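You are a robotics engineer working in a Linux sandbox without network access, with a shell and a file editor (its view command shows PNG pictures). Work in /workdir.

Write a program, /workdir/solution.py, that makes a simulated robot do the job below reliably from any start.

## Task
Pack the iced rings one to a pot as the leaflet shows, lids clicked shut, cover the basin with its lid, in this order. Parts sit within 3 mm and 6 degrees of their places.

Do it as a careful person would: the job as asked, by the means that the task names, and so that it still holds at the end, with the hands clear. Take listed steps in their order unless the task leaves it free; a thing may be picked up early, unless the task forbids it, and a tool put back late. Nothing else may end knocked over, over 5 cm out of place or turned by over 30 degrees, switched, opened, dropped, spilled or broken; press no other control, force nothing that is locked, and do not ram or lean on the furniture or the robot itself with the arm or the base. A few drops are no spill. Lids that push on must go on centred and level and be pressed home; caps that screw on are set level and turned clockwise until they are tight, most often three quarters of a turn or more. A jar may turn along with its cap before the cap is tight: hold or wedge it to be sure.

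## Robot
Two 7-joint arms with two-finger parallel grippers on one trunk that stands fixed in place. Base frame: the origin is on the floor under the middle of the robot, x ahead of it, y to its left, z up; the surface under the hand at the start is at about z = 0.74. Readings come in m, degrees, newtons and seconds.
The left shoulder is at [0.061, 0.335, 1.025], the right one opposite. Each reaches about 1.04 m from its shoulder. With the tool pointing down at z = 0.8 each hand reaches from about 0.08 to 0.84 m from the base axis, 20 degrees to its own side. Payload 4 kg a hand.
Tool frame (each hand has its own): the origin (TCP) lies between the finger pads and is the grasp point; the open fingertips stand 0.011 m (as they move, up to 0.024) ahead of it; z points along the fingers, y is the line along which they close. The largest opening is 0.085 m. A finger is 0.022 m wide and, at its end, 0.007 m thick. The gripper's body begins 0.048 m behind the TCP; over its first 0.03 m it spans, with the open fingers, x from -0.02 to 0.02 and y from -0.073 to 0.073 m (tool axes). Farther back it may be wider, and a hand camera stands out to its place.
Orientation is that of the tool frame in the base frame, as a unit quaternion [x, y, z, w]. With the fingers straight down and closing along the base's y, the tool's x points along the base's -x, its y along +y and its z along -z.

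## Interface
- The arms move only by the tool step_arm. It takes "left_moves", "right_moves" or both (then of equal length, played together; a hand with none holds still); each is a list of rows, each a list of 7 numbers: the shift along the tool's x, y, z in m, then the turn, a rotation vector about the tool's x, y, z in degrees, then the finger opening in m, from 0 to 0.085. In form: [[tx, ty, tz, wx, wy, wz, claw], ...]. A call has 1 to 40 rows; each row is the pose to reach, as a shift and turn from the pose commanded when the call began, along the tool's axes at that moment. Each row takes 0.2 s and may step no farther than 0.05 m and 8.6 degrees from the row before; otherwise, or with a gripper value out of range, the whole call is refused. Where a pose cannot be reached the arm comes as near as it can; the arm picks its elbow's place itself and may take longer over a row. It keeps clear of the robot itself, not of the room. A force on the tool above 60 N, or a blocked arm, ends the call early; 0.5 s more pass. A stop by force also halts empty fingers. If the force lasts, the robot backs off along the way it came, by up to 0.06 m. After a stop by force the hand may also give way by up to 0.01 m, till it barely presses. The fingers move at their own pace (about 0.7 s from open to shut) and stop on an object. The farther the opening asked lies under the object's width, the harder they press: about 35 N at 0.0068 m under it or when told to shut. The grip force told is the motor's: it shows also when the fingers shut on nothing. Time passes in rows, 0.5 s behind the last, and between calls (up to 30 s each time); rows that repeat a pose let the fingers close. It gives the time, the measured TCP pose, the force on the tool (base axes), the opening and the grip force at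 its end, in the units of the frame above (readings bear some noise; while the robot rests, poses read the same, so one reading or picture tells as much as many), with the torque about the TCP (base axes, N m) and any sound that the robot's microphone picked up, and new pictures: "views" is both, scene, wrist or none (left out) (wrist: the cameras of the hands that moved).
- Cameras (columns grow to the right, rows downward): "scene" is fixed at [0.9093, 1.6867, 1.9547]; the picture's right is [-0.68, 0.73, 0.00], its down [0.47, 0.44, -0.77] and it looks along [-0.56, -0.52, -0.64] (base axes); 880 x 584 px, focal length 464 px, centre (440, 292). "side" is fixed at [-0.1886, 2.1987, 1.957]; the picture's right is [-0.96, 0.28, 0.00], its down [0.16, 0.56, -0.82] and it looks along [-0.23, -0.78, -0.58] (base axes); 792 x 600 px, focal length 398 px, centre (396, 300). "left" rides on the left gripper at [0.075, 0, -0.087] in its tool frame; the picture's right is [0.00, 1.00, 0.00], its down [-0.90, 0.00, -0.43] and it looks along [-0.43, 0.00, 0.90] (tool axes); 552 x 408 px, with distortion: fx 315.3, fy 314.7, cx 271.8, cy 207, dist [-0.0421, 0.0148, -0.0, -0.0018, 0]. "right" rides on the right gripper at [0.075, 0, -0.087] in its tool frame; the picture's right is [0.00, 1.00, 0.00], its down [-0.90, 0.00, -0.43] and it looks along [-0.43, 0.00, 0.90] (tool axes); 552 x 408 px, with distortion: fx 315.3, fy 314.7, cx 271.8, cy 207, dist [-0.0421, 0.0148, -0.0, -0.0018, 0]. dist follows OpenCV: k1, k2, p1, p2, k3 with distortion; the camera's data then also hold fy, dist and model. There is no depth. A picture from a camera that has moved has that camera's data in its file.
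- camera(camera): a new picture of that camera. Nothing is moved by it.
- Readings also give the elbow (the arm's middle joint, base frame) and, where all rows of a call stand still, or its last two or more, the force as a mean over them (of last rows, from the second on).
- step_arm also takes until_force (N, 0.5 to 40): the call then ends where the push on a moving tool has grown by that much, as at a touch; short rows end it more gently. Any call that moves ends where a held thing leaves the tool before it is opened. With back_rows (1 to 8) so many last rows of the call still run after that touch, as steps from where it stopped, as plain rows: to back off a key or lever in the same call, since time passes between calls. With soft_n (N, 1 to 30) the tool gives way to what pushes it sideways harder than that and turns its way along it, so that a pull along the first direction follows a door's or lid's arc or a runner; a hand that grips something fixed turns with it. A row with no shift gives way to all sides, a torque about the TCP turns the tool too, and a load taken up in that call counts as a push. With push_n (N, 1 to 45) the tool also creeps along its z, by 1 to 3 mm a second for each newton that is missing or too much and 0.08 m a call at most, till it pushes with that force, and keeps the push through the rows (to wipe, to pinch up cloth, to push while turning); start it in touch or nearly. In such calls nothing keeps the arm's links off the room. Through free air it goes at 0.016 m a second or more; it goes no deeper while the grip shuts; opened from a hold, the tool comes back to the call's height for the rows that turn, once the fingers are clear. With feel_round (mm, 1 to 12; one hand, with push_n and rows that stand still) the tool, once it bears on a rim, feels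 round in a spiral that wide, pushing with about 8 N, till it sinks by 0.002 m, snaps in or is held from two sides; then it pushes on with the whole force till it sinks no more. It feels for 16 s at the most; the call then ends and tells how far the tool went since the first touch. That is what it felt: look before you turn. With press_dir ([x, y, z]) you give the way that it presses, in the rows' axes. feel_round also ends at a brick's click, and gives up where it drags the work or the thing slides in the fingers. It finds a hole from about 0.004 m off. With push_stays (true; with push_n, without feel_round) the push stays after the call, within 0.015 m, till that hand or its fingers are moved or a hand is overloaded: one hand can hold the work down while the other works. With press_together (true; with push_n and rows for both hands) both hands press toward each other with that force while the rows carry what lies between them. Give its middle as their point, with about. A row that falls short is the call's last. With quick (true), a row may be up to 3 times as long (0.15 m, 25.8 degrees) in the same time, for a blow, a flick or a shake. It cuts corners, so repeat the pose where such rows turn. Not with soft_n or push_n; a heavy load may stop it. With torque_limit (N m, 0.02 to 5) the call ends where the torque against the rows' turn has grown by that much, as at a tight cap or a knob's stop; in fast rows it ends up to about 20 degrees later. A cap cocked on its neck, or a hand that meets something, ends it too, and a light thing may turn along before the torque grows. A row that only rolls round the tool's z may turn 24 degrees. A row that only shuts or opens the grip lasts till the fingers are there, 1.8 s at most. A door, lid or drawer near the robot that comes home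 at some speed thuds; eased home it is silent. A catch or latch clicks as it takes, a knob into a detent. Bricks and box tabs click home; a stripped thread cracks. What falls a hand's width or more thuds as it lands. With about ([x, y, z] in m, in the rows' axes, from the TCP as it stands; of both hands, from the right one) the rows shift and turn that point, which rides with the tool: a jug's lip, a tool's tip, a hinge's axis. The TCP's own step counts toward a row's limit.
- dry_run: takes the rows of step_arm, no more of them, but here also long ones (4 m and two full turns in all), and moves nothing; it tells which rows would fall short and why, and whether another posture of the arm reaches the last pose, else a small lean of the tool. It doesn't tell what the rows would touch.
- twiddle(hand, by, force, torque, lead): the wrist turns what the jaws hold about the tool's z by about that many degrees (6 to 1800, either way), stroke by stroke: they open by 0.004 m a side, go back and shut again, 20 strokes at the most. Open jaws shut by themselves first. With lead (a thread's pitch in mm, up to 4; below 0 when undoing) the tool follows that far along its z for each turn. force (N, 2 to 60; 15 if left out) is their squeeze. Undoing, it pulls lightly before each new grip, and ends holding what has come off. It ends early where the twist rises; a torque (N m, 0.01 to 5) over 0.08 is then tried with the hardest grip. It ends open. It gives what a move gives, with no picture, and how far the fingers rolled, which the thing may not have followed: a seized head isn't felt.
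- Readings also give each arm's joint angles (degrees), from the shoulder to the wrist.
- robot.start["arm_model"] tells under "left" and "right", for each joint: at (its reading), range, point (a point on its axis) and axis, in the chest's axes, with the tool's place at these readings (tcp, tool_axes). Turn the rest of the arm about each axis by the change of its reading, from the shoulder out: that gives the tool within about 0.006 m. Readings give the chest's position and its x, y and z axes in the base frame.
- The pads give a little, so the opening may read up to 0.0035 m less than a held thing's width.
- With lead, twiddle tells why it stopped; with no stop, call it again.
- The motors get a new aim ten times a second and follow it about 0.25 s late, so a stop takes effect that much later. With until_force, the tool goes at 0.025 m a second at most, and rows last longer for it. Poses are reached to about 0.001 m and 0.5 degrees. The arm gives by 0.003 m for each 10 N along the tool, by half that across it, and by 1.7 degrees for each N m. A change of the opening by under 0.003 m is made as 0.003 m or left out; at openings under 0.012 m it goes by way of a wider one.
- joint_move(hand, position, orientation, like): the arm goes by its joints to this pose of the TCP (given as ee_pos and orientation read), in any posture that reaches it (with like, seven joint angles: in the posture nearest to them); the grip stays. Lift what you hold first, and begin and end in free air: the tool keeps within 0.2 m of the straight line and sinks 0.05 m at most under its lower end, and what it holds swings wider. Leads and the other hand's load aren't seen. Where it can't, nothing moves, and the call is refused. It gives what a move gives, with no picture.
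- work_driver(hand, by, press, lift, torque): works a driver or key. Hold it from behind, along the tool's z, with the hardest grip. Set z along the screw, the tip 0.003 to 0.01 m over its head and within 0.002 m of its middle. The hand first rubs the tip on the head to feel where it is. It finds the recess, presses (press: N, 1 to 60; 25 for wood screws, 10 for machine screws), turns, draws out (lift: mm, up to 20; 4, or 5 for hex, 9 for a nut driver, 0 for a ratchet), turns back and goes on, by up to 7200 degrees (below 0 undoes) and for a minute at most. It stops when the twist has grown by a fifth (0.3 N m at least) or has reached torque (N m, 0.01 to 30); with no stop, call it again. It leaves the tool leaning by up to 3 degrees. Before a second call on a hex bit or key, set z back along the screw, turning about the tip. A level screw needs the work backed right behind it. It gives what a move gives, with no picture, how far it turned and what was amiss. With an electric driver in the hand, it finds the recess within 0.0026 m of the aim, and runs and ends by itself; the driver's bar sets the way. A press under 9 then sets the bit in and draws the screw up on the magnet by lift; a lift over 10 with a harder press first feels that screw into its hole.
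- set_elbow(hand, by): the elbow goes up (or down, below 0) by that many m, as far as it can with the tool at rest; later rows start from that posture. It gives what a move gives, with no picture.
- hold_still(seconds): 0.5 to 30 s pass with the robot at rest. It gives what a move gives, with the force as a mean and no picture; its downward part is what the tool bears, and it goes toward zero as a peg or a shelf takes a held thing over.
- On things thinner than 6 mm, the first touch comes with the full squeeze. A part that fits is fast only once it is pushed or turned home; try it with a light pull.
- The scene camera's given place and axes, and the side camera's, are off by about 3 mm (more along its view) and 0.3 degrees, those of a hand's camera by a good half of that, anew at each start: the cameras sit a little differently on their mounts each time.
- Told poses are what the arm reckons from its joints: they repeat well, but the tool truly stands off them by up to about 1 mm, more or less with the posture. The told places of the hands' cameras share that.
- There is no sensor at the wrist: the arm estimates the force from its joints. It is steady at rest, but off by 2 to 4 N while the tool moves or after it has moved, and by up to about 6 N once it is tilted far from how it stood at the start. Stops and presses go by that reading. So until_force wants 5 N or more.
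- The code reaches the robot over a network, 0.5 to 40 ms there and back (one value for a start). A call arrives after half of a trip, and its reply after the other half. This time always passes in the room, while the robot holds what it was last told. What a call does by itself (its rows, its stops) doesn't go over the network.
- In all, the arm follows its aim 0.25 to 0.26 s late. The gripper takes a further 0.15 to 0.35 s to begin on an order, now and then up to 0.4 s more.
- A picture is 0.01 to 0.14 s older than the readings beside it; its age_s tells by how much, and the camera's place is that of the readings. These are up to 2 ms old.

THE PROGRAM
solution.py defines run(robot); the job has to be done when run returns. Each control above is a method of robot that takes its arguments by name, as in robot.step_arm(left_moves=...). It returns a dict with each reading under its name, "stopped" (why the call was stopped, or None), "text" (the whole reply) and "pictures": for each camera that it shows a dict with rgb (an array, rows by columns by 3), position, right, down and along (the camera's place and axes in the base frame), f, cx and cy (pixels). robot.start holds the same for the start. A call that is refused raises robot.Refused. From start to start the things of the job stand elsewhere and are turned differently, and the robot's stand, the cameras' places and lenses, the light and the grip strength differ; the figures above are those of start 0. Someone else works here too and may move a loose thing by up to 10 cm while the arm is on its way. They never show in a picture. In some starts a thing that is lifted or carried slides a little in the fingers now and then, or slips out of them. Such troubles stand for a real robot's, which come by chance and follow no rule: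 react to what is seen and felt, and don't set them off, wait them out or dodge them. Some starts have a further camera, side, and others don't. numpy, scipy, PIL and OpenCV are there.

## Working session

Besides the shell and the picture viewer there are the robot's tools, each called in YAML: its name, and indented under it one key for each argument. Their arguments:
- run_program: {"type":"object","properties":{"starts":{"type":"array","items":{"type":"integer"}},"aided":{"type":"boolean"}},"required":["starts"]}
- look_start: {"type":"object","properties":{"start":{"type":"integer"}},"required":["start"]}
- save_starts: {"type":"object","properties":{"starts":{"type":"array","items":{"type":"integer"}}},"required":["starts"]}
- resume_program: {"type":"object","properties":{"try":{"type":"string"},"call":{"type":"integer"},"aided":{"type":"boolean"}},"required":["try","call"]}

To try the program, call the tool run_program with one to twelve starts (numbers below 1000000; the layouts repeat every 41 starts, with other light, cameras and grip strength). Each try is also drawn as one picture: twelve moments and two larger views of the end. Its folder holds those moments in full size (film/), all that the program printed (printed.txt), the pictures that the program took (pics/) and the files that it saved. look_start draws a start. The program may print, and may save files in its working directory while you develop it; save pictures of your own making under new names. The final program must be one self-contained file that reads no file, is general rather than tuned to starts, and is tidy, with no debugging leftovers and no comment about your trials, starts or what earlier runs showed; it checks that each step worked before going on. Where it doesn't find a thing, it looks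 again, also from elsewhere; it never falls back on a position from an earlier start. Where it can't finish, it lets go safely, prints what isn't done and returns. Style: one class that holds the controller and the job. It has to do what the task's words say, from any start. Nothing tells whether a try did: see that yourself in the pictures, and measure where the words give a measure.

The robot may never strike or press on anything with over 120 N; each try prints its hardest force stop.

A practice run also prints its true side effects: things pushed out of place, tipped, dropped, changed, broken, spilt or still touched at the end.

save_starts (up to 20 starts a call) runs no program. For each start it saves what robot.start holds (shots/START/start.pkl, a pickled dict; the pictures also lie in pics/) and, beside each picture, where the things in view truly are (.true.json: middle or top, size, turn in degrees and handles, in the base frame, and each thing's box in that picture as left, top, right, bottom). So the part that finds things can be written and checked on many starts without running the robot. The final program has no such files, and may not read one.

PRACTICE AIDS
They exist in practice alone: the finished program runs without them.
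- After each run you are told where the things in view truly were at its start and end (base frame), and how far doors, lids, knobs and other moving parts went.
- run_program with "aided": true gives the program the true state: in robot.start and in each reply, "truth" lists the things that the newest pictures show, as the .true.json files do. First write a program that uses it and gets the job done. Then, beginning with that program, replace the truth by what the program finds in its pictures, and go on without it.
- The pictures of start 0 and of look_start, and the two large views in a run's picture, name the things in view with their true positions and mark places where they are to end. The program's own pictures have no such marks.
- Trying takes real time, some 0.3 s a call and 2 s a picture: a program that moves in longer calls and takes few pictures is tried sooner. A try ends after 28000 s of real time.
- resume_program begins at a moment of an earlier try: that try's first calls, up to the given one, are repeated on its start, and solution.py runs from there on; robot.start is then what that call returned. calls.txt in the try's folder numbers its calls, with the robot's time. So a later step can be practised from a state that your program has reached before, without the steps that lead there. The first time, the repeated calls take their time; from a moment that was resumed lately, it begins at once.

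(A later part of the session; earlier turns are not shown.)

```bash
cd /workdir; ls; cat build.sh; wc -l src/*; grep -n "0\.28\|0\.05" src/p3_vision.py src/p4_find.py | head -40
```

```text
bak
build.sh
dev
pics
runs
shots
solution.py
src
start0
v
#!/bin/bash
cd /workdir; cat src/p1_head.py src/p2_control.py src/p3_vision.py src/p4_find.py src/p5_job.py > dev/clean.py
if [ "$1" = clean ]; then cp dev/clean.py solution.py; else cat dev/clean.py dev/wrap.py $1 > solution.py; fi
python3 -c "exec(open('/workdir/solution.py').read())" && wc -l solution.py
  267 src/p1_head.py
  209 src/p2_control.py
  213 src/p3_vision.py
  198 src/p4_find.py
  548 src/p5_job.py
 1435 total
src/p3_vision.py:194:        heights = TABLE + kind.height + self.chance.uniform(-0.001, 0.05, count)
src/p4_find.py:132:        if not -1.1 < warmth < 0.05:
src/p4_find.py:134:        return "pink" if magenta > 0.28 else "green" if magenta < 0.05 else "white"
```

```bash
cd /workdir; cat src/p1_head.py src/p2_control.py
```

```text
"""Packs the iced rings into lidded pots on the filling board, sets the sign up and covers the basin.

Everything is located with the two hand cameras, by fitting the things' edges to the pictures.
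Poses are 4 x 4 matrices in the base frame; lengths are in metres and angles in degrees.
A hand's pose has its origin at the TCP, x towards the camera and z from the fingers to the wrist.
"""
import itertools
from functools import partial
from operator import attrgetter
from types import SimpleNamespace

import cv2
import numpy as np
from numpy.linalg import inv, norm
from scipy.optimize import least_squares
from scipy.spatial.transform import Rotation

UP = np.array([0.0, 0.0, 1.0])


def pose(position=(0, 0, 0), yaw=0.0, pitch=0.0):
    matrix = np.eye(4)
    matrix[:3, :3] = Rotation.from_euler("ZY", [yaw, -pitch], degrees=True).as_matrix()
    matrix[:3, 3] = position
    return matrix


def nudged(matrix, shift, turn=(0, 0, 0)):
    """The pose shifted, and turned about its own origin by a rotation vector, both in outer axes."""
    result = matrix.copy()
    result[:3, 3] += shift
    result[:3, :3] = Rotation.from_rotvec(turn).as_matrix() @ matrix[:3, :3]
    return result


def change(start, goal):
    """The shift and the turn that nudge one pose to another."""
    return goal[:3, 3] - start[:3, 3], Rotation.from_matrix(goal[:3, :3] @ start[:3, :3].T).as_rotvec()


def tilted(turns):
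    """The rotations that spin by the last entry about z and then tilt by the first two."""
    return Rotation.from_rotvec(turns * [1, 1, 0]) * Rotation.from_rotvec(turns * [0, 0, 1])


def apply(matrix, points):
    return np.asarray(points, float) @ matrix[:3, :3].T + matrix[:3, 3]


def yaw_of(matrix):
    return np.degrees(np.arctan2(-matrix[0, 1], matrix[1, 1]))


def lean_of(axis, yaw):
    """How far an axis leans back from upright, for one who looks along that yaw."""
    forward, _, upward = axis @ pose(yaw=yaw)[:3, :3]
    return np.degrees(np.arctan2(-forward, upward))


def apart(a, b):
    """The level distance between two poses."""
    return norm(a[:2, 3] - b[:2, 3])


def loop(half_x, half_y, radius, z, colour, at=(0, 0), foot=(0, 0), spacing=0.003):
    """Edge points round a level rounded rectangle, in which the colour mix is higher than outside.

    foot (outwards, upwards) leads to the lower edge of the wall, which is the outline where the wall shows.
    Each row holds five vectors: point, foot point, outward normal, tangent and colour mix.
    """
    rows = []
    for quarter in range(4):
        a, b = (half_x, half_y) if quarter % 2 == 0 else (half_y, half_x)
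        count = int(2 * (b - radius) / spacing)
        part = [(a, (b - radius) * (2 * (i + 0.5) / count - 1), 1, 0) for i in range(count)]
        count = int(np.pi / 2 * radius / spacing)
        for angle in (np.arange(count) + 0.5) / max(count, 1) * np.pi / 2:
            c, s = np.cos(angle), np.sin(angle)
            part.append((a - radius + radius * c, b - radius + radius * s, c, s))
        turn = pose(yaw=90 * quarter)[:3, :3]
        for x, y, c, s in part:
            point, normal = turn @ [x, y, z] + [*at, 0], turn @ [c, s, 0]
            rows.append([point, point + foot[0] * normal + foot[1] * UP, normal, np.cross(UP, normal), colour])
    return np.array(rows)


def circle(radius, z, colour, at=(0, 0), foot=(0, 0), spacing=0.003):
    return loop(radius, radius, radius, z, colour, at, foot, spacing)


def sides(rows):
    """A loop's far, left, near and right side."""
    quarter = np.rint(np.arctan2(rows[:, 2, 1], rows[:, 2, 0]) / (np.pi / 2)) % 4
    return [rows[quarter == index] for index in range(4)]


def upright(rows):
    """Level edges stood up to face the robot, so that their x points up."""
    return np.concatenate([apply(pose(pitch=90), rows[:, :4]), rows[:, 4:]], axis=1)


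def shape(*parts, contrast, needs, slack=1.0, rough=0.0, hints=()):
    """Edges to fit, with the least step in colour that counts and the share of each part that has to be found.

    slack (pixels) and rough (metres) tell how far a found edge may lie from the model's.
    Hints are edges that help the fit where they are found, but need not be.
    """
    rows = np.vstack([*parts, *hints])
    labels = np.repeat(np.arange(len(parts) + len(hints)), [len(part) for part in (*parts, *hints)])
    return SimpleNamespace(**dict(zip(("points", "feet", "normals", "tangents", "colours"), rows.swapaxes(0, 1))),
                           parts=[labels == index for index in range(len(parts))],
                           contrast=contrast, needs=needs, slack=slack, rough=rough)


def hoop(radius, z, count, tube=0.0, at=(0, 0), half=None):
    """A loop that shows as an edge however its thing lies; with a tube, the edge lies that far to its side."""
    half = half or (radius, radius)
    rows = loop(*half, radius, z, UP, at, spacing=(4 * sum(half) - 1.72 * radius) / count)
    return SimpleNamespace(points=rows[:, 0], tangents=rows[:, 3], tube=tube)


def spokes(radius, z, count):
    """A ring of points at which edges run towards the middle."""
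    rows = circle(radius, z, UP, spacing=6.28 * radius / count)
    return SimpleNamespace(points=rows[:, 0], tangents=rows[:, 2], tube=0.0)


def block(half_x, half_y, radius, top, wall=None, at=(0, 0)):
    """An upright prism on a rounded rectangle, or the wall of that thickness round it."""
    return SimpleNamespace(half=np.array([half_x, half_y]), radius=radius, top=top, wall=wall, at=at)


def outside(solid, points):
    """How far points lie outside a block, sideways; below 0 within it."""
    corner = np.abs(points[..., :2] - solid.at) - solid.half + solid.radius
    distance = norm(np.maximum(corner, 0), axis=-1) + np.minimum(corner.max(-1), 0) - solid.radius
    return distance if solid.wall is None else np.maximum(-distance, distance - solid.wall)


def fingertip(opening):
    """How far the fingertips stand ahead of the TCP."""
    return 0.011 + 0.055 * (np.sqrt(1 - ((opening / 2 - 0.007) / 0.055) ** 2) - 0.766)


def gripper(opening):
    """The corners of the gripper's convex parts: pad, link and knuckle on either side."""
    half, tip = opening / 2, fingertip(opening)
    parts = [(0.011, [(half + y, z - tip) for y in (0, 0.007) for z in (0, 0.038)]),
             (0.0135, [(half + y, z - tip) for y, z in ((0, 0.04), (0.013, 0.035), (0.032, 0.047), (0.032, 0.056))]),
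             (0.02, [(half + 0.002, 0.04 - tip), (half + 0.014, 0.044 - tip), (0.012, 0.06), (0.07, 0.055)])]
    return [np.array([(x, side * y, z) for x in (-width, width) for y, z in outline])
            for width, outline in parts for side in (-1, 1)]


# The robot and the table.
FLIP = np.diag([1.0, -1.0, -1.0, 1.0])
SHOULDER = {"left": np.array([0.061, 0.335, 1.025]), "right": np.array([0.061, -0.335, 1.025])}
OTHER = {"left": "right", "right": "left"}
REST = {"left": pose((0.46, 0.40, 1.09), 0, 10), "right": pose((0.46, -0.22, 1.09), 0, 10)}
PARKED = {"left": REST["left"], "right": pose((0.58, 0.0, 1.05), 25, 10)}
PASSING = pose((0.58, 0.12, 1.02), 90, 90) @ pose(yaw=-135)
ELBOW_UP, ELBOW_IN = [0, 15, 0, 100, 0, 55, 0], [80, 31, 101, 93, -34, 83, 21]
POSTURE = {"left": ELBOW_UP, "right": ELBOW_IN}
WRIST = np.array([0, 0, 0.3095])
REACH = (0.29, 0.725)
CAMERA, SIGHT = np.array([0.075, 0, 0.087]), np.array([-0.43, 0, -0.903])
OPEN = 0.085
TABLE = 0.74
HEADROOM = 0.818

# The leaflet: the wells in the board's frame, with the ring that each is to get, and the sign's slot.
WELLS = [(x, y) for x in (0.03, -0.05) for y in (0.08, 0, -0.08)]
ICING = ["pink", "green", "white", "white", "pink", "green"]
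WELL_DEPTH, HOLE_PLAY = 0.010, 0.0004
POT_FLOOR, LID_TOP, COVER_SEAT = 0.0035, 0.036, -0.001
SLOT = (0.078, 0)

# Colour mixes (red, green, blue) that set a thing off from what lies round it.
WOOD, DARK, AMBER, CREAM = (1, -0.3, -0.4), (-0.6, -0.4, 0), (0.45, 0, -1), (0.7, 0.5, -0.2)

BOARD_EDGES = sides(loop(0.092, 0.125, 0, 0, WOOD, spacing=0.005))
BARE_WOOD = np.array(list(itertools.product((-0.085, -0.01, 0.065), np.linspace(-0.11, 0.11, 60), [0])))
SLOT_EDGES = loop(0.0019, 0.0355, 0, 0, DARK, at=SLOT)
WELL_EDGES = [circle(0.0255, 0, DARK, at=well, spacing=0.004) for well in WELLS]
SIGN_EDGES = sides(loop(0.0015, 0.035, 0, 0, CREAM, spacing=0.001))
POT_EDGES = np.vstack([circle(0.0261, 0, AMBER, foot=(-0.0035, -0.025)), circle(0.0249, 0, (-0.3, -0.7, 0))])
ROUND = range(0, 360, 10)

# The kinds of things.
# As it stands. height: of the origin over what it stands on; floor: height of what it offers to stand on, from
#   its origin; kept: its place along the tray or basin; yaws: how it may lie; model: its edges; solids: its bulk.
# To grip it. turns: those that leave it the same; flats: the ways that the fingers fit it; pitches: of the hand,
#   the best first; depth: of the fingertips under the origin; gap, width, squeeze: finger openings.
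# Once it has fallen. hoops: its edges; steepest: its greatest tilt; spins: whether its turn shows; likeness: the
#   scores at which a find is likely and sure; waist: how far under the origin the fingers meet it.
BOARD = SimpleNamespace(
    name="board", height=0.017, floor=0, yaws=range(-30, 31, 3), solids=[block(0.092, 0.125, 0, 0)])
TRAY = SimpleNamespace(
    name="tray", height=0.010, floor=-0.006, yaws=range(-30, 31, 3),
    model=shape(*sides(loop(0.1917, 0.1403, 0.0115, 0, (1, -1, 0), spacing=0.006)), contrast=2, needs=0.5, slack=1.5),
    solids=[block(0.182, 0.131, 0.004, 0.002, wall=0.008), block(0.011, 0.045, 0, 0.008, at=(0.164, 0))])
BASIN = SimpleNamespace(
    name="basin", height=0.0564, floor=-0.0534, yaws=range(0, 180, 3),
    model=shape(*sides(loop(0.1382, 0.0867, 0.0213, 0, (0, -0.5, -0.5), spacing=0.005)),
                contrast=2, needs=0.5, slack=1.5),
    solids=[block(0.126, 0.078, 0.02, 0.002, wall=0.03), block(0.119, 0.073, 0.02, -0.010, wall=0.01),
            block(0.113, 0.068, 0.02, -0.024, wall=0.01), block(0.106, 0.064, 0.015, -0.038, wall=0.01)])
COVER = SimpleNamespace(
    name="basin lid", height=0.0044, yaws=range(0, 180, 3), turns=(0, 180), flats=(45, 75, 105, 135),
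    model=shape(*sides(loop(0.1345, 0.0835, 0.0206, 0, (-1, 0, 1), spacing=0.005)),
                contrast=4, needs=0.5, slack=2),
    solids=[block(0.1345, 0.0835, 0.02, 0.008), block(0.11, 0.06, 0.02, 0.024), block(0.013, 0.013, 0.013, 0.043)],
    pitches=(24, 16, 32, 8), depth=-0.030, gap=0.045, width=0.0256, squeeze=0.018)
SIGN = SimpleNamespace(
    name="sign", kept=0.164, height=0.060, yaws=range(-30, 31, 3), turns=(0,), flats=(0,),
    model=shape(*SIGN_EDGES, contrast=3, needs=0.6), solids=[block(0.003, 0.035, 0, 0)],
    pitches=(52, 47, 57, 62), depth=0.030, gap=OPEN, width=0.070, squeeze=0.067)
POT = SimpleNamespace(
    name="pot", kept=-0.1, height=0.025, yaws=(0,), turns=ROUND, flats=(0,),
    model=shape(POT_EDGES, contrast=2.5, needs=0.5, slack=1.5),
    solids=[block(0.0263, 0.0263, 0.0263, 0)],
    pitches=(30, 36, 24, 42, 18, 48, 12), depth=0.008, gap=0.066, width=0.0515, squeeze=0.048,
    hoops=[hoop(0.0255, 0, 28), hoop(0.0226, -0.0238, 12)],
    steepest=100, spins=False, likeness=(0.25, 0.42), waist=0.001)
LID = SimpleNamespace(
    name="lid", kept=0.05, height=0.016, yaws=(0,), turns=ROUND, flats=(0,),
    model=shape(circle(0.0258, 0, (0.33, 0.33, 0.33), foot=(0.001, -0.012)), contrast=1, needs=0.6, slack=2),
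    solids=[block(0.0295, 0.0295, 0.0295, 0)],
    pitches=(36, 30, 42, 24, 48), depth=0.012, gap=0.070, width=0.0592, squeeze=0.054,
    hoops=[hoop(0.0258, 0, 20), hoop(0.0295, -0.006, 12), hoop(0.0295, -0.016, 12)],
    steepest=45, spins=False, likeness=(0.25, 0.32), waist=0.010)
RING = SimpleNamespace(
    name="ring", kept=0, height=0.008, yaws=(0,), turns=ROUND, flats=(0,),
    model=shape(circle(0.018, 0, (1, 0.3, -0.7), spacing=0.002), contrast=4, needs=0.65, slack=1, rough=0.001),
    solids=[block(0.0185, 0.0185, 0.0185, 0.007)],
    pitches=(24, 30, 18, 36, 12, 42), depth=0.004, gap=0.047, width=0.0365, squeeze=0.0335,
    hoops=[hoop(0.011, 0.002, 24, tube=0.007), hoop(0.011, 0.002, 12, tube=-0.0062)],
    steepest=90, spins=False, likeness=(0.4, 0.66), waist=0)

# How things look in their places and on the way there.
EMPTY_POT = shape(np.vstack([POT_EDGES, circle(0.0225, -0.0225, (-0.65, 1, 0))]), contrast=1.5, needs=0.45, slack=1.5)
RING_IN_POT = shape(circle(0.0045, 0, (0.7, 0.2, -1), spacing=0.001),
                    hints=[circle(0.0182, 0, (-0.7, -0.2, 1), spacing=0.002)],
                    contrast=3, needs=0.45, slack=1.5, rough=0.0012)
LID_ON_POT = shape(circle(0.0295, -0.006, (-0.6, 0, 1), foot=(0, -0.01)), contrast=2, needs=0.5, slack=2)
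LID_IN_HAND = shape(circle(0.0285, -0.001, (-0.6, 0, 1), foot=(0.001, -0.015)), contrast=2, needs=0.5, slack=2)
SLOT_ALONE = shape(SLOT_EDGES, contrast=3, needs=0.5, slack=1.5)
SIGN_TOP = sides(loop(0.0015, 0.035, 0, 0, (0, 0.3, 0.7), spacing=0.001))
SIGN_FACE = shape(SIGN_TOP[2], *[upright(circle(0.0083, 0.0015, colour, at=(-0.0322, y), spacing=0.001))
                                 for y, colour in ((0.0195, (0.6, -1, 0.4)), (0, (-1, 1, 0)))],
                  hints=SIGN_TOP[1::2], contrast=1, needs=0.5, slack=1.5)
KNOB = shape(circle(0.0118, 0.041, (0.3, 0.5, 0.2), spacing=0.0015), contrast=2, needs=0.7, slack=1, rough=0.001)

# How the basin lid and the sign look once they have fallen.
UNDER_KNOB = shape(loop(0.1345, 0.0835, 0.0206, -0.041, (-1, 0, 1), spacing=0.008), contrast=4, needs=0.5, slack=4)
STRAY_KNOB = SimpleNamespace(
    name="knob", height=0.053, steepest=40, spins=False, likeness=(0.18, 0.3),
    hoops=[hoop(0.0118, 0, 20), spokes(0.03, -0.017, 16), spokes(0.05, -0.019, 16)])
FALLEN_SIGN = SimpleNamespace(
    name="sign", height=0.0015, steepest=100, spins=True, likeness=(0.36, 0.6),
    hoops=[hoop(0, 0.0015, 26, tube=0.0002, half=(0.03, 0.035))]
    + [hoop(0.0085, 0.0015, 8, tube=-0.0002, at=(-0.0022, y)) for y in (0, 0.0195)])
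SIGN_ON_EDGE = SimpleNamespace(
    name="sign", height=SIGN.height, steepest=35, spins=True, likeness=(0.5, 0.75),
    hoops=[hoop(0, 0, 26, tube=0.0002, half=(0.0015, 0.035))])


class Packer:
    """The controller and the job."""

    def __init__(self, robot):
        self.robot = robot
        self.state = robot.start
        self.aim = {hand: self.tool(hand) for hand in SHOULDER}
        self.opening = dict.fromkeys(SHOULDER, OPEN)
        self.mount = dict.fromkeys(SHOULDER, np.eye(4))
        self.wood = {}
        self.busy = None
        self.load = None
        self.last_seen = np.eye(4)
        self.taken = []
        self.clicks = 0
        self.things = []
        self.board = self.tray = self.basin = self.cover = None
        self.rightmost = -0.37
        self.setbacks = 0
        self.chance = np.random.default_rng(0)

    # ------------------------------------------------------------------ moving

    def tool(self, hand):
        turn = Rotation.from_quat(self.state[hand + "_orientation"]).as_rotvec()
        return nudged(np.eye(4), self.state[hand + "_ee_pos"], turn) @ FLIP

    @staticmethod
    def within_reach(hand, tool):
        """The pose, shifted level as far as the wrist needs it."""
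        arm = apply(tool, WRIST) - SHOULDER[hand]
        length = np.sqrt(max(np.clip(norm(arm), *REACH) ** 2 - arm[2] ** 2, 0))
        return nudged(tool, [*(arm[:2] * (length / norm(arm[:2]) - 1)), 0])

    def move(self, hand, *way, opening=None, look=False, stride=0.04, settle=3, **options):
        """Leads the hand through the poses, easing in and out of each; returns the view at the end if asked."""
        self.opening[hand] = self.opening[hand] if opening is None else opening
        poses = [self.aim[hand]]
        for start, goal in zip([self.aim[hand], *way], way):
            shift, turn = change(start, goal)
            count = int(np.ceil(np.pi / 2 * max(norm(shift) / stride, np.degrees(norm(turn)) / 8) - 0.01))
            for share in (1 - np.cos(np.pi * np.arange(1, count + 1) / max(count, 1))) / 2:
                row = self.within_reach(hand, nudged(start, share * shift, share * turn))
                step = change(poses[-1], row)[0]
                parts = int(norm(step) / 0.048) + 1
                poses += [nudged(row, -step * left / parts) for left in reversed(range(parts))]
        poses = poses[1:] + poses[-1:] * settle
        while poses:
            rows, poses = poses[:40], poses[40:]
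            self.play(hand, rows, views="wrist" if look and not poses else "none", **options)
            if self.state["stopped"]:
                break
        if look:
            picture = self.state["pictures"].get(hand) or self.robot.camera(camera=hand)["pictures"][hand]
            return self.make_view(hand, picture)
        return None

    def play(self, hand, poses, **options):
        """Sends one call of rows, keeps track of the commanded pose and checks that all went as asked."""
        axes = (self.aim[hand] @ FLIP)[:3, :3]
        steps = [change(self.aim[hand], goal) for goal in poses]
        rows = [[*map(float, shift @ axes), *map(float, np.degrees(turn @ axes)), float(self.opening[hand])]
                for shift, turn in steps]
        self.state = self.robot.step_arm(**{hand + "_moves": rows}, **options)
        shift, turn = change(poses[-1], self.tool(hand))
        trust = 1 if self.state["stopped"] or norm(shift) > 0.002 else 0.4
        self.aim[hand] = nudged(poses[-1], trust * shift, trust * turn)
        self.clicks += "snap" in self.state["text"]
        if self.load and self.state[self.load.hand + "_finger_force"] < 1.5:
            self.last_seen, self.load = self.tool(self.load.hand) @ self.load.held, None
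            raise RuntimeError("the load has left the fingers")
        if "out of reach" in self.state["text"]:
            raise RuntimeError(f"the {hand} hand fell short")
        if self.state["stopped"] and "push_n" not in options and "as much as was asked" not in self.state["stopped"]:
            raise RuntimeError(f"the {hand} hand was stopped")

    def lower(self, hand, goal, look=False, force=7, stride=0.006, axis=UP):
        """Moves level to an axis through the goal and then down along it, but stops at a touch."""
        above = nudged(goal, (self.aim[hand][2, 3] - goal[2, 3]) * axis / axis[2])
        return self.move(hand, above, goal, look=look, stride=stride, until_force=force)

    def short_of(self, hand, goal):
        return self.tool(hand)[2, 3] - goal[2, 3]

    def rise(self, hand, by, **options):
        return self.move(hand, nudged(self.aim[hand], by * UP), stride=0.02, **options)

    def travel(self, hand, goal, **options):
        """Takes the hand up and over everything, to the goal or, if that is low, to the place above it."""
        if self.busy != hand or (hand == "right" and self.swings_out(goal)):
            self.engage(hand)
        hang = 0.03
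        if self.load:
            tool = self.aim[hand]
            hang = tool[2, 3] - (tool @ self.load.held)[2, 3] + self.load.thing.kind.height
        way = [nudged(end, max(0, HEADROOM + hang - end[2, 3]) * UP) for end in (self.aim[hand], goal)]
        if abs(yaw_of(inv(way[0]) @ way[1])) > 150:  # Half a roll goes the way for which the last joint has room.
            way.insert(1, way[0] @ pose(yaw=-90 * np.sign(self.state[hand + "_joint angles"][6])))
        return self.move(hand, *way, settle=4, **options)

    def swings_out(self, goal):
        """Whether the right elbow might come near the wall on the way to the goal."""
        now, then = (self.bearing("right", end[:3, 3]) for end in (self.aim["right"], goal))
        return then < 25 and (now > max(20, then + 15) or self.state["right_elbow"][1] < SHOULDER["right"][1])

    def park(self):
        if self.busy:
            self.travel(self.busy, PARKED[self.busy])
            self.busy = None

    def engage(self, hand):
        """Readies both arms for one's work. The right one works with its elbow inwards, away from the wall."""
        self.park()
        self.unfold(OTHER[hand], ELBOW_UP)
        self.unfold(hand, POSTURE[hand])
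        self.busy = hand

    def unfold(self, hand, posture):
        """Brings the arm, from free air, to its rest pose, if it can in a posture like that one."""
        goal = REST[hand] @ FLIP
        try:
            self.state = self.robot.joint_move(hand=hand, position=goal[:3, 3].tolist(), like=posture,
                                               orientation=Rotation.from_matrix(goal[:3, :3]).as_quat().tolist())
            self.aim[hand] = self.tool(hand)
        except self.robot.Refused:
            self.move(hand, REST[hand])

    @staticmethod
    def bearing(hand, point):
        return np.degrees(np.arctan2(*(point - SHOULDER[hand])[1::-1]))

    def overlook(self, hand, point, distance, yaw=0.0, pitch=25.5):
        """A view of the point, with the point clear above the fingers in the picture."""
        turn = pose(yaw=yaw, pitch=pitch)
        camera = CAMERA + distance * SIGHT + [0.1 * distance, 0, 0]
        goal = nudged(turn, point - apply(turn, camera))
        beyond = max(0, self.rightmost - goal[1, 3], self.rightmost - apply(goal, WRIST)[1])
        opening = None if self.load and self.load.hand == hand else OPEN
        return self.travel(hand, nudged(goal, (0, beyond, 0)), opening=opening, look=True)

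    # ------------------------------------------------------------------ planning grips

    @staticmethod
    def grip(kind, pitch, flat):
        """The hand's pose in the frame of the thing that it holds."""
        tip, turn = fingertip(kind.width), pose(yaw=flat, pitch=pitch)
        middle = apply(turn, [-0.011 * min(1, pitch / 40), 0, -tip])
        lowest = apply(turn, [-0.011, 0, -tip])
        return nudged(turn, [-middle[0], -middle[1], -lowest[2] - kind.depth])

    @staticmethod
    def touching(tool, point):
        """The pose shifted so that the lowest edge of the shut fingertips is at the point."""
        return nudged(tool, point - apply(tool, [-0.011, 0, -fingertip(0)]))

    def clearance(self, tools, opening, ignore):
        """For each pose, the least distance between the gripper and the known things."""
        points = [a + share * (b - a) for part in gripper(opening) for a, b in itertools.combinations(part, 2)
                  if a[0] == b[0] or a[1] == b[1] for share in (0, 0.33, 0.67, 1)]
        points += [(0.04 * np.cos(a), 0.04 * np.sin(a), z) for a in np.radians(ROUND[::2]) for z in (0.075, 0.1)]
        points = np.unique(np.round(points, 5), axis=0)
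        points = np.array([apply(tool, points) for tool in tools])
        least = np.full(len(tools), 0.02)
        for thing in self.things:
            if thing is ignore or apart(thing.place, tools[0]) > 0.14 + norm(thing.kind.solids[0].half):
                continue
            local = apply(inv(thing.place), points)
            for solid in thing.kind.solids:
                aside, above = outside(solid, local), local[..., 2] - solid.top
                gap = np.hypot(np.maximum(aside, 0), np.maximum(above, 0)) + np.minimum(np.maximum(aside, above), 0)
                least = np.minimum(least, gap.min(1))
        return least

    def best_turn(self, hand, thing, place, grip):
        """The cost and the pose of the easiest way to hold a thing at that place."""
        options, spare = [], 0.002 if self.load else 0.012
        for turn in thing.kind.turns:
            turned = place @ pose(yaw=turn)
            tool = turned @ grip
            wrist = apply(tool, WRIST)
            twist = (yaw_of(tool) - self.bearing(hand, place[:3, 3]) + 180) % 360 - 180
            if (REACH[0] + spare < norm(wrist - SHOULDER[hand]) < REACH[1] - spare and abs(twist) < 85
                    and wrist[1] > self.rightmost):
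                options.append((twist, turned, tool))
        if not options:
            return np.inf, None
        twists, places, tools = zip(*options)
        tightness = np.maximum(0.007 - self.clearance(tools, thing.kind.gap, thing), 0)
        costs = (np.array(twists) / 40) ** 2 + (tightness / 0.002) ** 2
        costs += 0.5 * self.setbacks * self.chance.random(len(costs))
        return costs.min(), places[costs.argmin()]

    def plan(self, things, goal, usual_hand):
        """Chooses the thing, the hand and the grip with which one of the things gets to the goal most easily."""
        kind, best, least = things[0].kind, None, np.inf
        for hand, (rank, pitch), flat in itertools.product(
                sorted(SHOULDER, key=lambda hand: hand != usual_hand), enumerate(kind.pitches), kind.flats):
            grip, cost = self.grip(kind, pitch, flat), 0.3 * rank + 8 * (hand != usual_hand)
            if cost < least and goal is not None:
                cost += self.best_turn(hand, things[0], goal, grip)[0]
            for thing in things:
                if cost < least:
                    more, place = self.best_turn(hand, thing, thing.place, grip)
                    if cost + more < least:
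                        best, least = SimpleNamespace(thing=thing, hand=hand, grip=grip, place=place), cost + more
        if best is None:
            raise RuntimeError(f"no hand reaches both the {kind.name} and its place")
        return best
```

```bash
cd /workdir; cat src/p3_vision.py src/p4_find.py
```

```text
    # ------------------------------------------------------------------ pictures

    def make_view(self, hand, picture):
        """The picture with its camera's pose and a mask of the pixels that the fingers leave free."""
        axes = np.array([picture["right"], picture["down"], picture["along"]], float).T
        told = nudged(np.eye(4), picture["position"], Rotation.from_matrix(axes).as_rotvec())
        view = SimpleNamespace(
            hand=hand, told=told, camera=told @ self.mount[hand], tool=self.tool(hand),
            image=cv2.GaussianBlur(picture["rgb"].astype(np.float32), (0, 0), 0.7),
            free=np.zeros(picture["rgb"].shape[:2], np.uint8),
            focal=np.array([picture["f"], picture.get("fy", picture["f"])]),
            centre=np.array([picture["cx"], picture["cy"]]), lens=picture.get("dist", np.zeros(5)))
        view.free[3:-28, 3:-3] = 1
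        return self.hiding(view, [apply(view.tool, part) for part in gripper(self.state[hand + "_width"])])

    @staticmethod
    def unmasked(view):
        return SimpleNamespace(**{**vars(view), "free": np.ones_like(view.free)})

    def hiding(self, view, bodies, margin=5):
        """The view without the pixels of these convex bodies."""
        free = view.free.copy()
        for points in bodies:
            hull = cv2.convexHull(self.project(view, points).clip(-3000, 3000).astype(np.int32))
            cv2.fillConvexPoly(free, hull, 0)
            cv2.polylines(free, [hull], True, 0, 2 * margin)
        return SimpleNamespace(**{**vars(view), "free": free})

    @staticmethod
    def body(kind, place):
        solid = kind.solids[0]
        outline = loop(*solid.half, solid.radius, solid.top, UP, foot=(0, -solid.top - kind.height), spacing=0.004)
        return apply(place, np.vstack(outline[:, :2]))

    @staticmethod
    def project(view, points, camera=None):
        camera = view.camera if camera is None else camera
        local = (points - camera[:3, 3]) @ camera[:3, :3]
        depth = np.maximum(local[..., 2], 1e-3)
        x, y = (local[..., 0] / depth).clip(-3, 3), (local[..., 1] / depth).clip(-3, 3)
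        k1, k2, p1, p2 = view.lens[:4]
        r = x * x + y * y
        gain = 1 + k1 * r + k2 * r * r
        bent = [x * gain + 2 * p1 * x * y + p2 * (r + 2 * x * x), y * gain + p1 * (r + 2 * y * y) + 2 * p2 * x * y]
        return np.stack(bent, -1) * view.focal + view.centre

    @staticmethod
    def sample(image, pixels):
        pixels = pixels.astype(np.float32)
        return cv2.remap(image, pixels[..., 0], pixels[..., 1], cv2.INTER_LINEAR)

    def edges(self, view, model, place, reach):
        """Seeks each of the model's edge points across its edge, within reach pixels."""
        points = apply(place, model.points)
        pixels = self.project(view, points)
        along = self.project(view, points + 1e-4 * model.tangents @ place[:3, :3].T) - pixels
        along /= norm(along, axis=1, keepdims=True) + 1e-12
        out = np.c_[-along[:, 1], along[:, 0]]
        feet = self.project(view, apply(place, model.feet))
        lower = (((feet - pixels) * out).sum(1) > 0)[:, None]
        pixels = np.where(lower, feet, pixels)
        steps = np.arange(-reach - 1.5, reach + 1.51, 0.5)
        track = pixels[:, None] + steps[None, :, None] * out[:, None]
        profile = np.mean([self.sample(view.image, track + k * along[:, None]) for k in (-2, -1, 0, 1, 2)], 0)
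        profile = np.einsum("nsc,nc->ns", profile, model.colours)
        fall = (profile[:, :-4] - profile[:, 4:]) / 2
        rows, best = np.arange(len(points)), fall[:, 1:-1].argmax(1) + 1
        before, peak, after = fall[rows, best - 1], fall[rows, best], fall[rows, best + 1]
        bend = np.minimum(before - 2 * peak + after, -1e-6)
        offset = steps[best + 2] + 0.25 * np.clip((before - after) / bend, -1, 1)
        shown = self.sample(view.free, pixels[None])[0] > 0
        found = shown & (peak > model.contrast) & (peak >= np.maximum(before, after))
        found &= self.sample(view.free, (pixels + offset[:, None] * out)[None])[0] > 0
        return SimpleNamespace(points=np.where(lower, model.feet, model.points), out=out, offset=offset,
                               pixels=pixels + offset[:, None] * out, shown=shown, found=found)

    def misfit(self, view, edges, place, camera=None):
        error = ((self.project(view, apply(place, edges.points), camera) - edges.pixels) * edges.out).sum(1)
        return error[edges.found]

    def fit(self, view, model, place, free="xyw", reach=8):
        """Refines a pose along the free axes (x, y, z and turns u, v, w about them).

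        Tells the share of the model's edge that shows, and the share of that which the picture bears out.
        """
        scale = np.array([axis in free for axis in "xyzuvw"]) * [1e-3, 1e-3, 1e-3, 1e-2, 1e-2, 1e-2]
        basis = np.diag(scale)[scale > 0]
        rough = model.rough * view.focal[0] / norm((place - view.camera)[:3, 3])

        def changed(values):
            return nudged(place, *np.split(values @ basis, 2))

        for width in [w for w in (24, 14, 8, 5) if w <= reach] + [3, 2]:
            edges = self.edges(view, model, place, width + rough)
            if edges.found.sum() >= 8:
                place = changed(least_squares(
                    lambda values: np.r_[self.misfit(view, edges, changed(values)), 0.1 * values],
                    np.zeros(len(basis)), loss="cauchy", f_scale=0.25 * width * model.slack + rough, max_nfev=20).x)
        edges = self.edges(view, model, place, 3 + rough)
        borne_out = edges.found & (np.abs(edges.offset) < model.slack + rough)
        support = min([borne_out[part & edges.shown].mean() for part in model.parts
                       if edges.shown[part].sum() >= min(12, part.sum())], default=0.0)
        return SimpleNamespace(place=place, shown=edges.shown.mean(), support=support, good=support >= model.needs,
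                               overall=borne_out.mean())

    def search(self, view, model, near, radius, yaws=(0,), count=1, blur=1.0):
        """The level poses within the radius at which the picture's edges match the model best."""
        cell, size = 0.0015, norm(model.points[:, :2], axis=1).max()
        half, margin = int((radius + size) / cell) + 2, int(size / cell) + 2
        xs = np.arange(-half, half + 1) * cell
        grid = np.stack([*np.meshgrid(xs, xs, indexing="ij"), np.zeros((len(xs),) * 2)], -1)
        pixels = self.project(view, grid + near[:3, 3] + np.median(model.points[:, 2]) * UP)
        plan = cv2.GaussianBlur(self.sample(view.image, pixels), (0, 0), blur)
        free = cv2.erode(self.sample(view.free, pixels), np.ones((5, 5), np.uint8))
        fields = []
        for colour in np.unique(model.colours, axis=0):
            slope = np.stack(np.gradient(plan @ colour.astype(np.float32)), -1)
            slope *= (free / np.sqrt((slope ** 2).sum(-1) + (model.contrast / blur) ** 2))[..., None]
            fields.append(((model.colours == colour).all(1), slope.astype(np.float32)))
        scores = []
        for yaw in yaws:
            turn, score = pose(yaw=yaw)[:2, :2], 0
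            for chosen, slope in fields:
                kernel = np.zeros((2 * margin + 1, 2 * margin + 1, 2), np.float32)
                cells = np.rint(model.points[chosen, :2] @ turn.T / cell).astype(int) + margin
                np.add.at(kernel, tuple(cells.T), -model.normals[chosen, :2] @ turn.T / len(model.points))
                score = score + cv2.matchTemplate(slope, kernel, cv2.TM_CCORR)
            scores.append(score)
        score, best_yaw = np.max(scores, 0), np.argmax(scores, 0)
        grid = grid[margin:-margin, margin:-margin]
        score[norm(grid, axis=-1) > radius] = -1
        places = []
        while len(places) < count and score.max() > 0.1:
            peak = np.unravel_index(score.argmax(), score.shape)
            places.append(pose(near[:3, 3] + grid[peak], yaws[best_yaw[peak]]))
            score[norm(grid - grid[peak], axis=-1) < min(size, 0.03)] = -1
        return places

    def outline(self, view, circles, poses):
        """For each pose (position, tilt and spin), a hoop's pixels and its normals there as complex numbers."""
        turns = tilted(poses[:, 3:]).as_matrix().swapaxes(1, 2)
        points = poses[:, None, :3] + circles.points @ turns
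        pixels = self.project(view, points) @ [1, 1j]
        out = 1j * (self.project(view, points + 1e-4 * circles.tangents @ turns) @ [1, 1j] - pixels)
        out *= np.sign((out.conj() * (pixels - pixels.mean(1, keepdims=True))).real) / (np.abs(out) + 1e-12)
        pixels += out * circles.tube * view.focal[0] / norm(points - view.camera[:3, 3], axis=-1)
        return np.stack([pixels.real, pixels.imag], -1), -np.sign(circles.tube) * out if circles.tube else out ** 2

    def unexplained(self, view, kind):
        """The directions of those edges in the view that no known thing accounts for.

        A ring and the sign are paler than what lies round them, the knob is blue, a pot is amber,
        and a lid is a faint line on grey.
        """
        free, palest = view.free.copy(), view.image.min(2, keepdims=True)
        if kind.hoops[0].tube:
            image, grain = palest, 32
        elif kind is STRAY_KNOB:
            image, grain = view.image, 4
            free &= cv2.dilate((image[..., 2] > 1.5 * image[..., 0]).astype(np.uint8), np.ones((5, 5)))
        elif kind is POT:
            image, grain = view.image, 8
            free &= cv2.dilate((image @ [1, 1, -2] > 0.5 * image.sum(2)).astype(np.uint8), np.ones((7, 7)))
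        else:
            image, grain = view.image - cv2.GaussianBlur(view.image, (0, 0), 1), 0.5
            free &= cv2.dilate((palest > 0.55 * view.image).all(2).astype(np.uint8), np.ones((3, 3)))
        for thing in self.things:
            if thing.kind in {"ring": [RING], "sign": []}.get(kind.name, [POT, LID]):
                poses = np.r_[change(np.eye(4), thing.place)][None]
                lines = [self.outline(view, circles, poses)[0][0] for circles in thing.kind.hoops]
                cv2.polylines(free, [line.round().astype(np.int32) for line in lines], True, 0, 3)
        down, right = np.gradient(image, axis=(0, 1))
        slope, energy = right + 1j * down, (right ** 2 + down ** 2).sum(2)
        energy = np.maximum(energy, 0.5 * cv2.dilate(energy, np.ones((3, 3)))) + grain
        field = slope.sum(2) / np.sqrt(energy) if kind.hoops[0].tube else (slope ** 2).sum(2) / energy
        return np.stack([field.real, field.imag], -1) * free[..., None]

    def scan(self, views, kind, near):
        """The pose, at any height and tilt, in which a thing best fits the views' unexplained edges.

        Its trust is above 0 where the find is likely and above 1 where it is sure.
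        """
        fields, count = [self.unexplained(view, kind) for view in views], 160000

        def likeness(poses, fields):
            scores = []
            for view, field in zip(views, fields):
                pixels, normals = map(np.hstack, zip(*[self.outline(view, circles, poses) for circles in kind.hoops]))
                scores.append((self.sample(field, pixels) @ [1, 1j] * normals.conj()).real.mean(1))
            oddness = norm(np.c_[(poses[:, :2] - near[:2]) / 0.13, poses[:, 3:5] / 1.8], axis=1)
            return (np.mean(scores, 0) + np.min(scores, 0)) / (2 + oddness ** 2)

        tilts = np.radians(kind.steepest) * self.chance.random(count) ** 2 * np.exp(6.28j * self.chance.random(count))
        heights = TABLE + kind.height + self.chance.uniform(-0.001, 0.05, count)
        spins = self.chance.normal(np.pi * (np.arange(count) % 2), 0.5) * kind.spins
        poses = np.c_[self.chance.normal(near[:2], 0.035, (count, 2)), heights, tilts.real, tilts.imag, spins]
        spread = np.array([7e-4, 7e-4, 7e-4, 0.06, 0.06, 0.03 * kind.spins])
        for keep, blur in (1000, 3), (500, 2.2), (200, 1.5), (60, 1), (20, 0.7), (10, 0.5), (1, 0.5):
            blurred = [cv2.GaussianBlur(field, (0, 0), blur) for field in fields]
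            scores = np.hstack([likeness(poses[at:at + 1000], blurred) for at in range(0, len(poses), 1000)])
            poses = poses[np.argsort(-scores)]
            cells = np.round(poses / np.repeat([0.003, 0.3], 3) / blur)
            poses = poses[np.sort(np.unique(cells, axis=0, return_index=True)[1])[:keep]]
            steps = self.chance.normal(0, blur * spread, (39, len(poses), 6))
            flipped = np.c_[poses[:, :3], poses[:, 3:] * (1 - np.pi / norm(poses[:, 3:], axis=1, keepdims=True))]
            if kind.spins:
                flipped = poses + [0, 0, 0, 0, 0, np.pi]
            poses = np.vstack([poses, *(poses + steps), *(flipped + steps)])
            poses = poses[norm(poses[:, 3:5], axis=1) <= np.radians(kind.steepest)]
        likely, sure = kind.likeness
        return SimpleNamespace(kind=kind, place=nudged(np.eye(4), poses[0, :3], tilted(poses[0, 3:]).as_rotvec()),
                               trust=(scores.max() - likely) / (sure - likely))

    # ------------------------------------------------------------------ finding things

    def add(self, kind, place, **traits):
        self.things.append(SimpleNamespace(**{"kind": kind, "place": place, "well": None, "icing": None, **traits}))
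        return self.things[-1]

    def forget(self, things):
        self.things = [thing for thing in self.things if not any(thing is gone for gone in things)]

    def loose(self, kind):
        return [thing for thing in self.things if thing.kind is kind and thing.well is None]

    def packed(self, kind, well):
        return next((thing for thing in self.things if thing.kind is kind and thing.well == well), None)

    def standing(self, kind, place):
        """The level pose that a thing of this kind has when it stands there."""
        floor = TABLE
        for base in (self.tray, self.basin, self.board):
            if base and base.kind is not kind:
                local, solid = apply(inv(base.place), place[:3, 3]), base.kind.solids[0]
                if (np.abs(local[:2]) < solid.half).all():
                    floor = base.place[2, 3] + base.kind.floor
        return pose([*place[:2, 3], floor + kind.height], yaw_of(place))

    def model_of(self, kind):
        if kind is not BOARD:
            return kind.model
        hollows = [edges for well, edges in zip(WELLS, WELL_EDGES) if not self.packed(POT, well)]
        hollows += [] if self.packed(SIGN, SLOT) else [SLOT_EDGES]
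        return shape(*BOARD_EDGES, hints=hollows, contrast=2.5, needs=0.5, slack=2)

    def spot(self, view, kind, near, radius):
        """The pose of a large thing within the radius, if the view shows it."""
        model = self.model_of(kind)
        for guess in self.search(view, model, near, radius, kind.yaws, count=3, blur=1.5):
            seen = self.fit(view, model, guess, "xyzw")
            error = seen.place[2, 3] - near[2, 3]
            if seen.good and seen.shown > 0.6 and abs(error) < 0.012:
                return nudged(seen.place, -error * UP)
        return None

    def find(self, kind, hand, near, radius=0.3):
        """Looks for a large thing from above, and again from other places till it shows."""
        for eye, x, y in ((hand, 0, 0), (hand, 0, 0.14), (hand, -0.12, 0), (OTHER[hand], 0, 0), (hand, 0.1, -0.06)):
            view = self.overlook(eye, np.array([near[0] + x, near[1] + y, TABLE]), 0.5)
            place = self.spot(view, kind, pose([*near[:2], TABLE + kind.height]), radius)
            if place is not None:
                return place
        raise RuntimeError(f"the {kind.name} is not to be seen")

    def shift(self, thing, place):
        """Notes a thing's new pose, and takes what is packed on the board along."""
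        motion, thing.place = place @ inv(thing.place), place
        for one in self.things:
            if thing is self.board and one.well is not None:
                one.place = motion @ one.place

    def unobstructed(self, view, target=None):
        """The view without the load and the things packed on the board, but for the target."""
        bodies = [self.body(thing.kind, thing.place) for thing in self.things
                  if thing.well is not None and thing is not target and thing.kind is not RING]
        if self.load:
            bodies.append(self.body(self.load.thing.kind, view.tool @ self.load.held))
        return self.hiding(view, bodies, margin=3)

    def still_there(self, view, thing):
        """Whether the view shows a large thing about where it was; notes its pose if so."""
        seen = self.fit(self.unobstructed(view), self.model_of(thing.kind), thing.place)
        if seen.good and apart(seen.place, thing.place) < 0.005:
            self.shift(thing, seen.place)
            return True
        return False

    def find_again(self, thing, hand):
        self.shift(thing, self.find(thing.kind, hand, thing.place[:3, 3], radius=0.15))

    def see_fingers(self, view):
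        """The hand's pose as its own camera sees it, from the inner edges of the fingertips."""
        opening = self.state[view.hand + "_width"]
        tips = [sides(loop(0.009, opening / 2, 0, -fingertip(opening), WOOD, spacing=0.001))[side] for side in (1, 3)]
        seen = self.fit(self.unmasked(view), shape(*tips, contrast=4, needs=0.6, slack=1.5), view.tool, "xyz", reach=14)
        if not seen.good:
            raise RuntimeError("the fingers are not to be seen")
        return seen.place

    def calibrate(self, hand):
        """Finds how the hand's camera sits on its mount and shows colours, from views of the board and the fingers."""
        model, outward = self.model_of(BOARD), 1 if hand == "left" else -1
        views, sightings = [], []
        for turn, pitch, distance in ((0, 28, 0.33), (-20, 45, 0.24), (38, 45, 0.26)):
            middle = self.board.place[:3, 3]
            view = self.overlook(hand, middle, distance, self.bearing(hand, middle) + outward * turn, pitch)
            place = self.spot(view, BOARD, self.board.place, 0.13)
            if place is None:
                self.find_again(self.board, hand)
                raise RuntimeError("the board is not where it was")
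            self.shift(self.board, place)
            views.append(view)
            sightings.append(inv(view.camera) @ self.fit(view, model, place, "xyzuvw", reach=14).place)
        close = self.travel(hand, pose(middle, self.bearing(hand, middle), 33), opening=0.045, look=True)
        fingers = inv(close.camera) @ self.see_fingers(close)

        def unknowns(values):
            return (nudged(np.eye(4), values[:3] * 1e-3, values[3:6] * 1e-3),
                    nudged(place, [*values[6:8] * 1e-3, 0], values[8] * 1e-3 * UP))

        def errors(values):
            mount, board = unknowns(values)
            changes = [change(board, view.told @ mount @ seen) for view, seen in zip(views, sightings)]
            return np.r_[values[:6] / [1.7, 1.7, 3, 5, 5, 5], (np.array(changes) / [[0.0007], [0.001]]).ravel(),
                         (inv(close.tool) @ close.told @ mount @ fingers)[1:3, 3] / [0.0003, 0.0015]]

        result = least_squares(errors, np.zeros(9))
        if np.abs(result.fun).max() > 6:
            raise RuntimeError("the views of the board disagree")
        self.mount[hand], board = unknowns(result.x)
        self.shift(self.board, board)
        self.wood[hand] = np.median([self.tint(view, apply(board, BARE_WOOD)) for view in views], axis=0)

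    def tint(self, view, points):
        """How magenta and how warm the view is at those of the points that are not overexposed."""
        pixels = self.sample(view.image, self.project(view, points)[None])[0]
        peak = pixels.max(1)
        red, green, blue = np.log(pixels[peak <= max(245, np.percentile(peak, 15))] + 1).T
        return np.median([red + blue - 2 * green, red - blue], axis=1)

    def colour(self, view, place):
        """The colour of a ring or a knob, judged against the board's wood as the same camera shows it."""
        points = np.vstack([circle(radius, 0.004, UP, spacing=0.002) for radius in np.arange(0.007, 0.0165, 0.001)])
        magenta, warmth = self.tint(view, apply(place, points[:, 0])) - self.wood[view.hand]
        if not -1.1 < warmth < 0.05:
            return "plain" if warmth > 0 else "blue"
        return "pink" if magenta > 0.28 else "green" if magenta < 0.05 else "white"

    def notice(self, view, kind, near, radius):
        """Brings the list of loose pots, lids or rings up to date with what the view shows within the radius."""
        known = [thing for thing in self.loose(kind) if apart(thing.place, near) < radius]
        guesses = [thing.place for thing in known]
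        guesses += self.search(view, kind.model, self.standing(kind, near), radius, count=10)
        size, found = kind.solids[0].radius, []
        for index, guess in enumerate(guesses):
            others = [thing for thing in self.things if thing.well is not None or thing.kind is POT is not kind]
            if any(apart(guess, thing.place) < 1.5 * size for thing in found + others):
                continue
            seen = self.fit(view, kind.model, self.standing(kind, guess), "xy")
            if seen.good and seen.shown > 0.6:
                thing = next((one for one in self.loose(kind) if apart(one.place, seen.place) < size), None)
                found.append(thing or self.add(kind, seen.place))
                found[-1].place = seen.place
                if kind is RING and seen.shown > 0.95:
                    found[-1].icing = self.colour(view, seen.place)
            elif index < len(known) and seen.shown > 0.9 and seen.support < 0.6 * kind.model.needs:
                self.forget([known[index]])
        return found

    def home(self, kind):
        """Where things of a kind are kept, and the hand on that side."""
        return (self.basin, "left") if kind is RING else (self.tray, "right")

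    def gather(self, kind, icing, count):
        """The loose things of a kind; looks where they are kept, and then round about, till so many are known."""
        home, hand = self.home(kind)
        for x, y in (0, 0), (-0.07, 0), (0.07, 0), (0, 0.12), (0, -0.12):
            if sum(thing.icing == icing for thing in self.loose(kind)) >= count:
                break
            if x == y == 0 and self.setbacks:
                self.find_again(home, hand)
            near = self.standing(kind, nudged(home.place @ pose((kind.kept, 0, 0)), (x, y, 0)))
            self.notice(self.overlook(hand, near[:3, 3], 0.27), kind, near, 0.17)
        return [thing for thing in self.loose(kind) if thing.icing == icing]

    def sight(self, hand, kinds, point):
        """Scans three views of the point for things of these kinds that are not accounted for."""
        bearing, outward = self.bearing(hand, point), 1 if hand == "left" else -1
        farther = 0.1 if kinds[0] is STRAY_KNOB else 0
        self.park()
        views = [self.overlook(hand, point, distance + farther, bearing + outward * turn, pitch)
                 for distance, turn, pitch in ((0.27, 0, 25), (0.19, 25, 45), (0.19, -20, 12))]
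        return max((self.scan(views, kind, point) for kind in kinds), key=attrgetter("trust"))

    def trace(self, hand, home, *kinds):
        """A stray thing, sought round where it was last seen and round its home, or None."""
        shifts = [(0, 0, 0)] + [pose(yaw=angle)[:3, 0] * 0.09 for angle in range(0, 360, 60)]
        best = SimpleNamespace(trust=0)
        for middle, shift in itertools.product((self.last_seen, home), shifts):
            point = np.array([*middle[:2, 3], TABLE + 0.025]) + shift
            if point[1] > self.rightmost and best.trust <= 1:
                finds = [best, self.sight(hand, kinds, point)]
                if finds[1].trust > best.trust and apart(finds[1].place, pose(point)) > 0.02:
                    finds.append(self.sight(hand, kinds, finds[1].place[:3, 3]))
                best = max(finds, key=attrgetter("trust"))
        self.park()
        if not best.trust:
            return None
        self.last_seen = best.place
        return best
```

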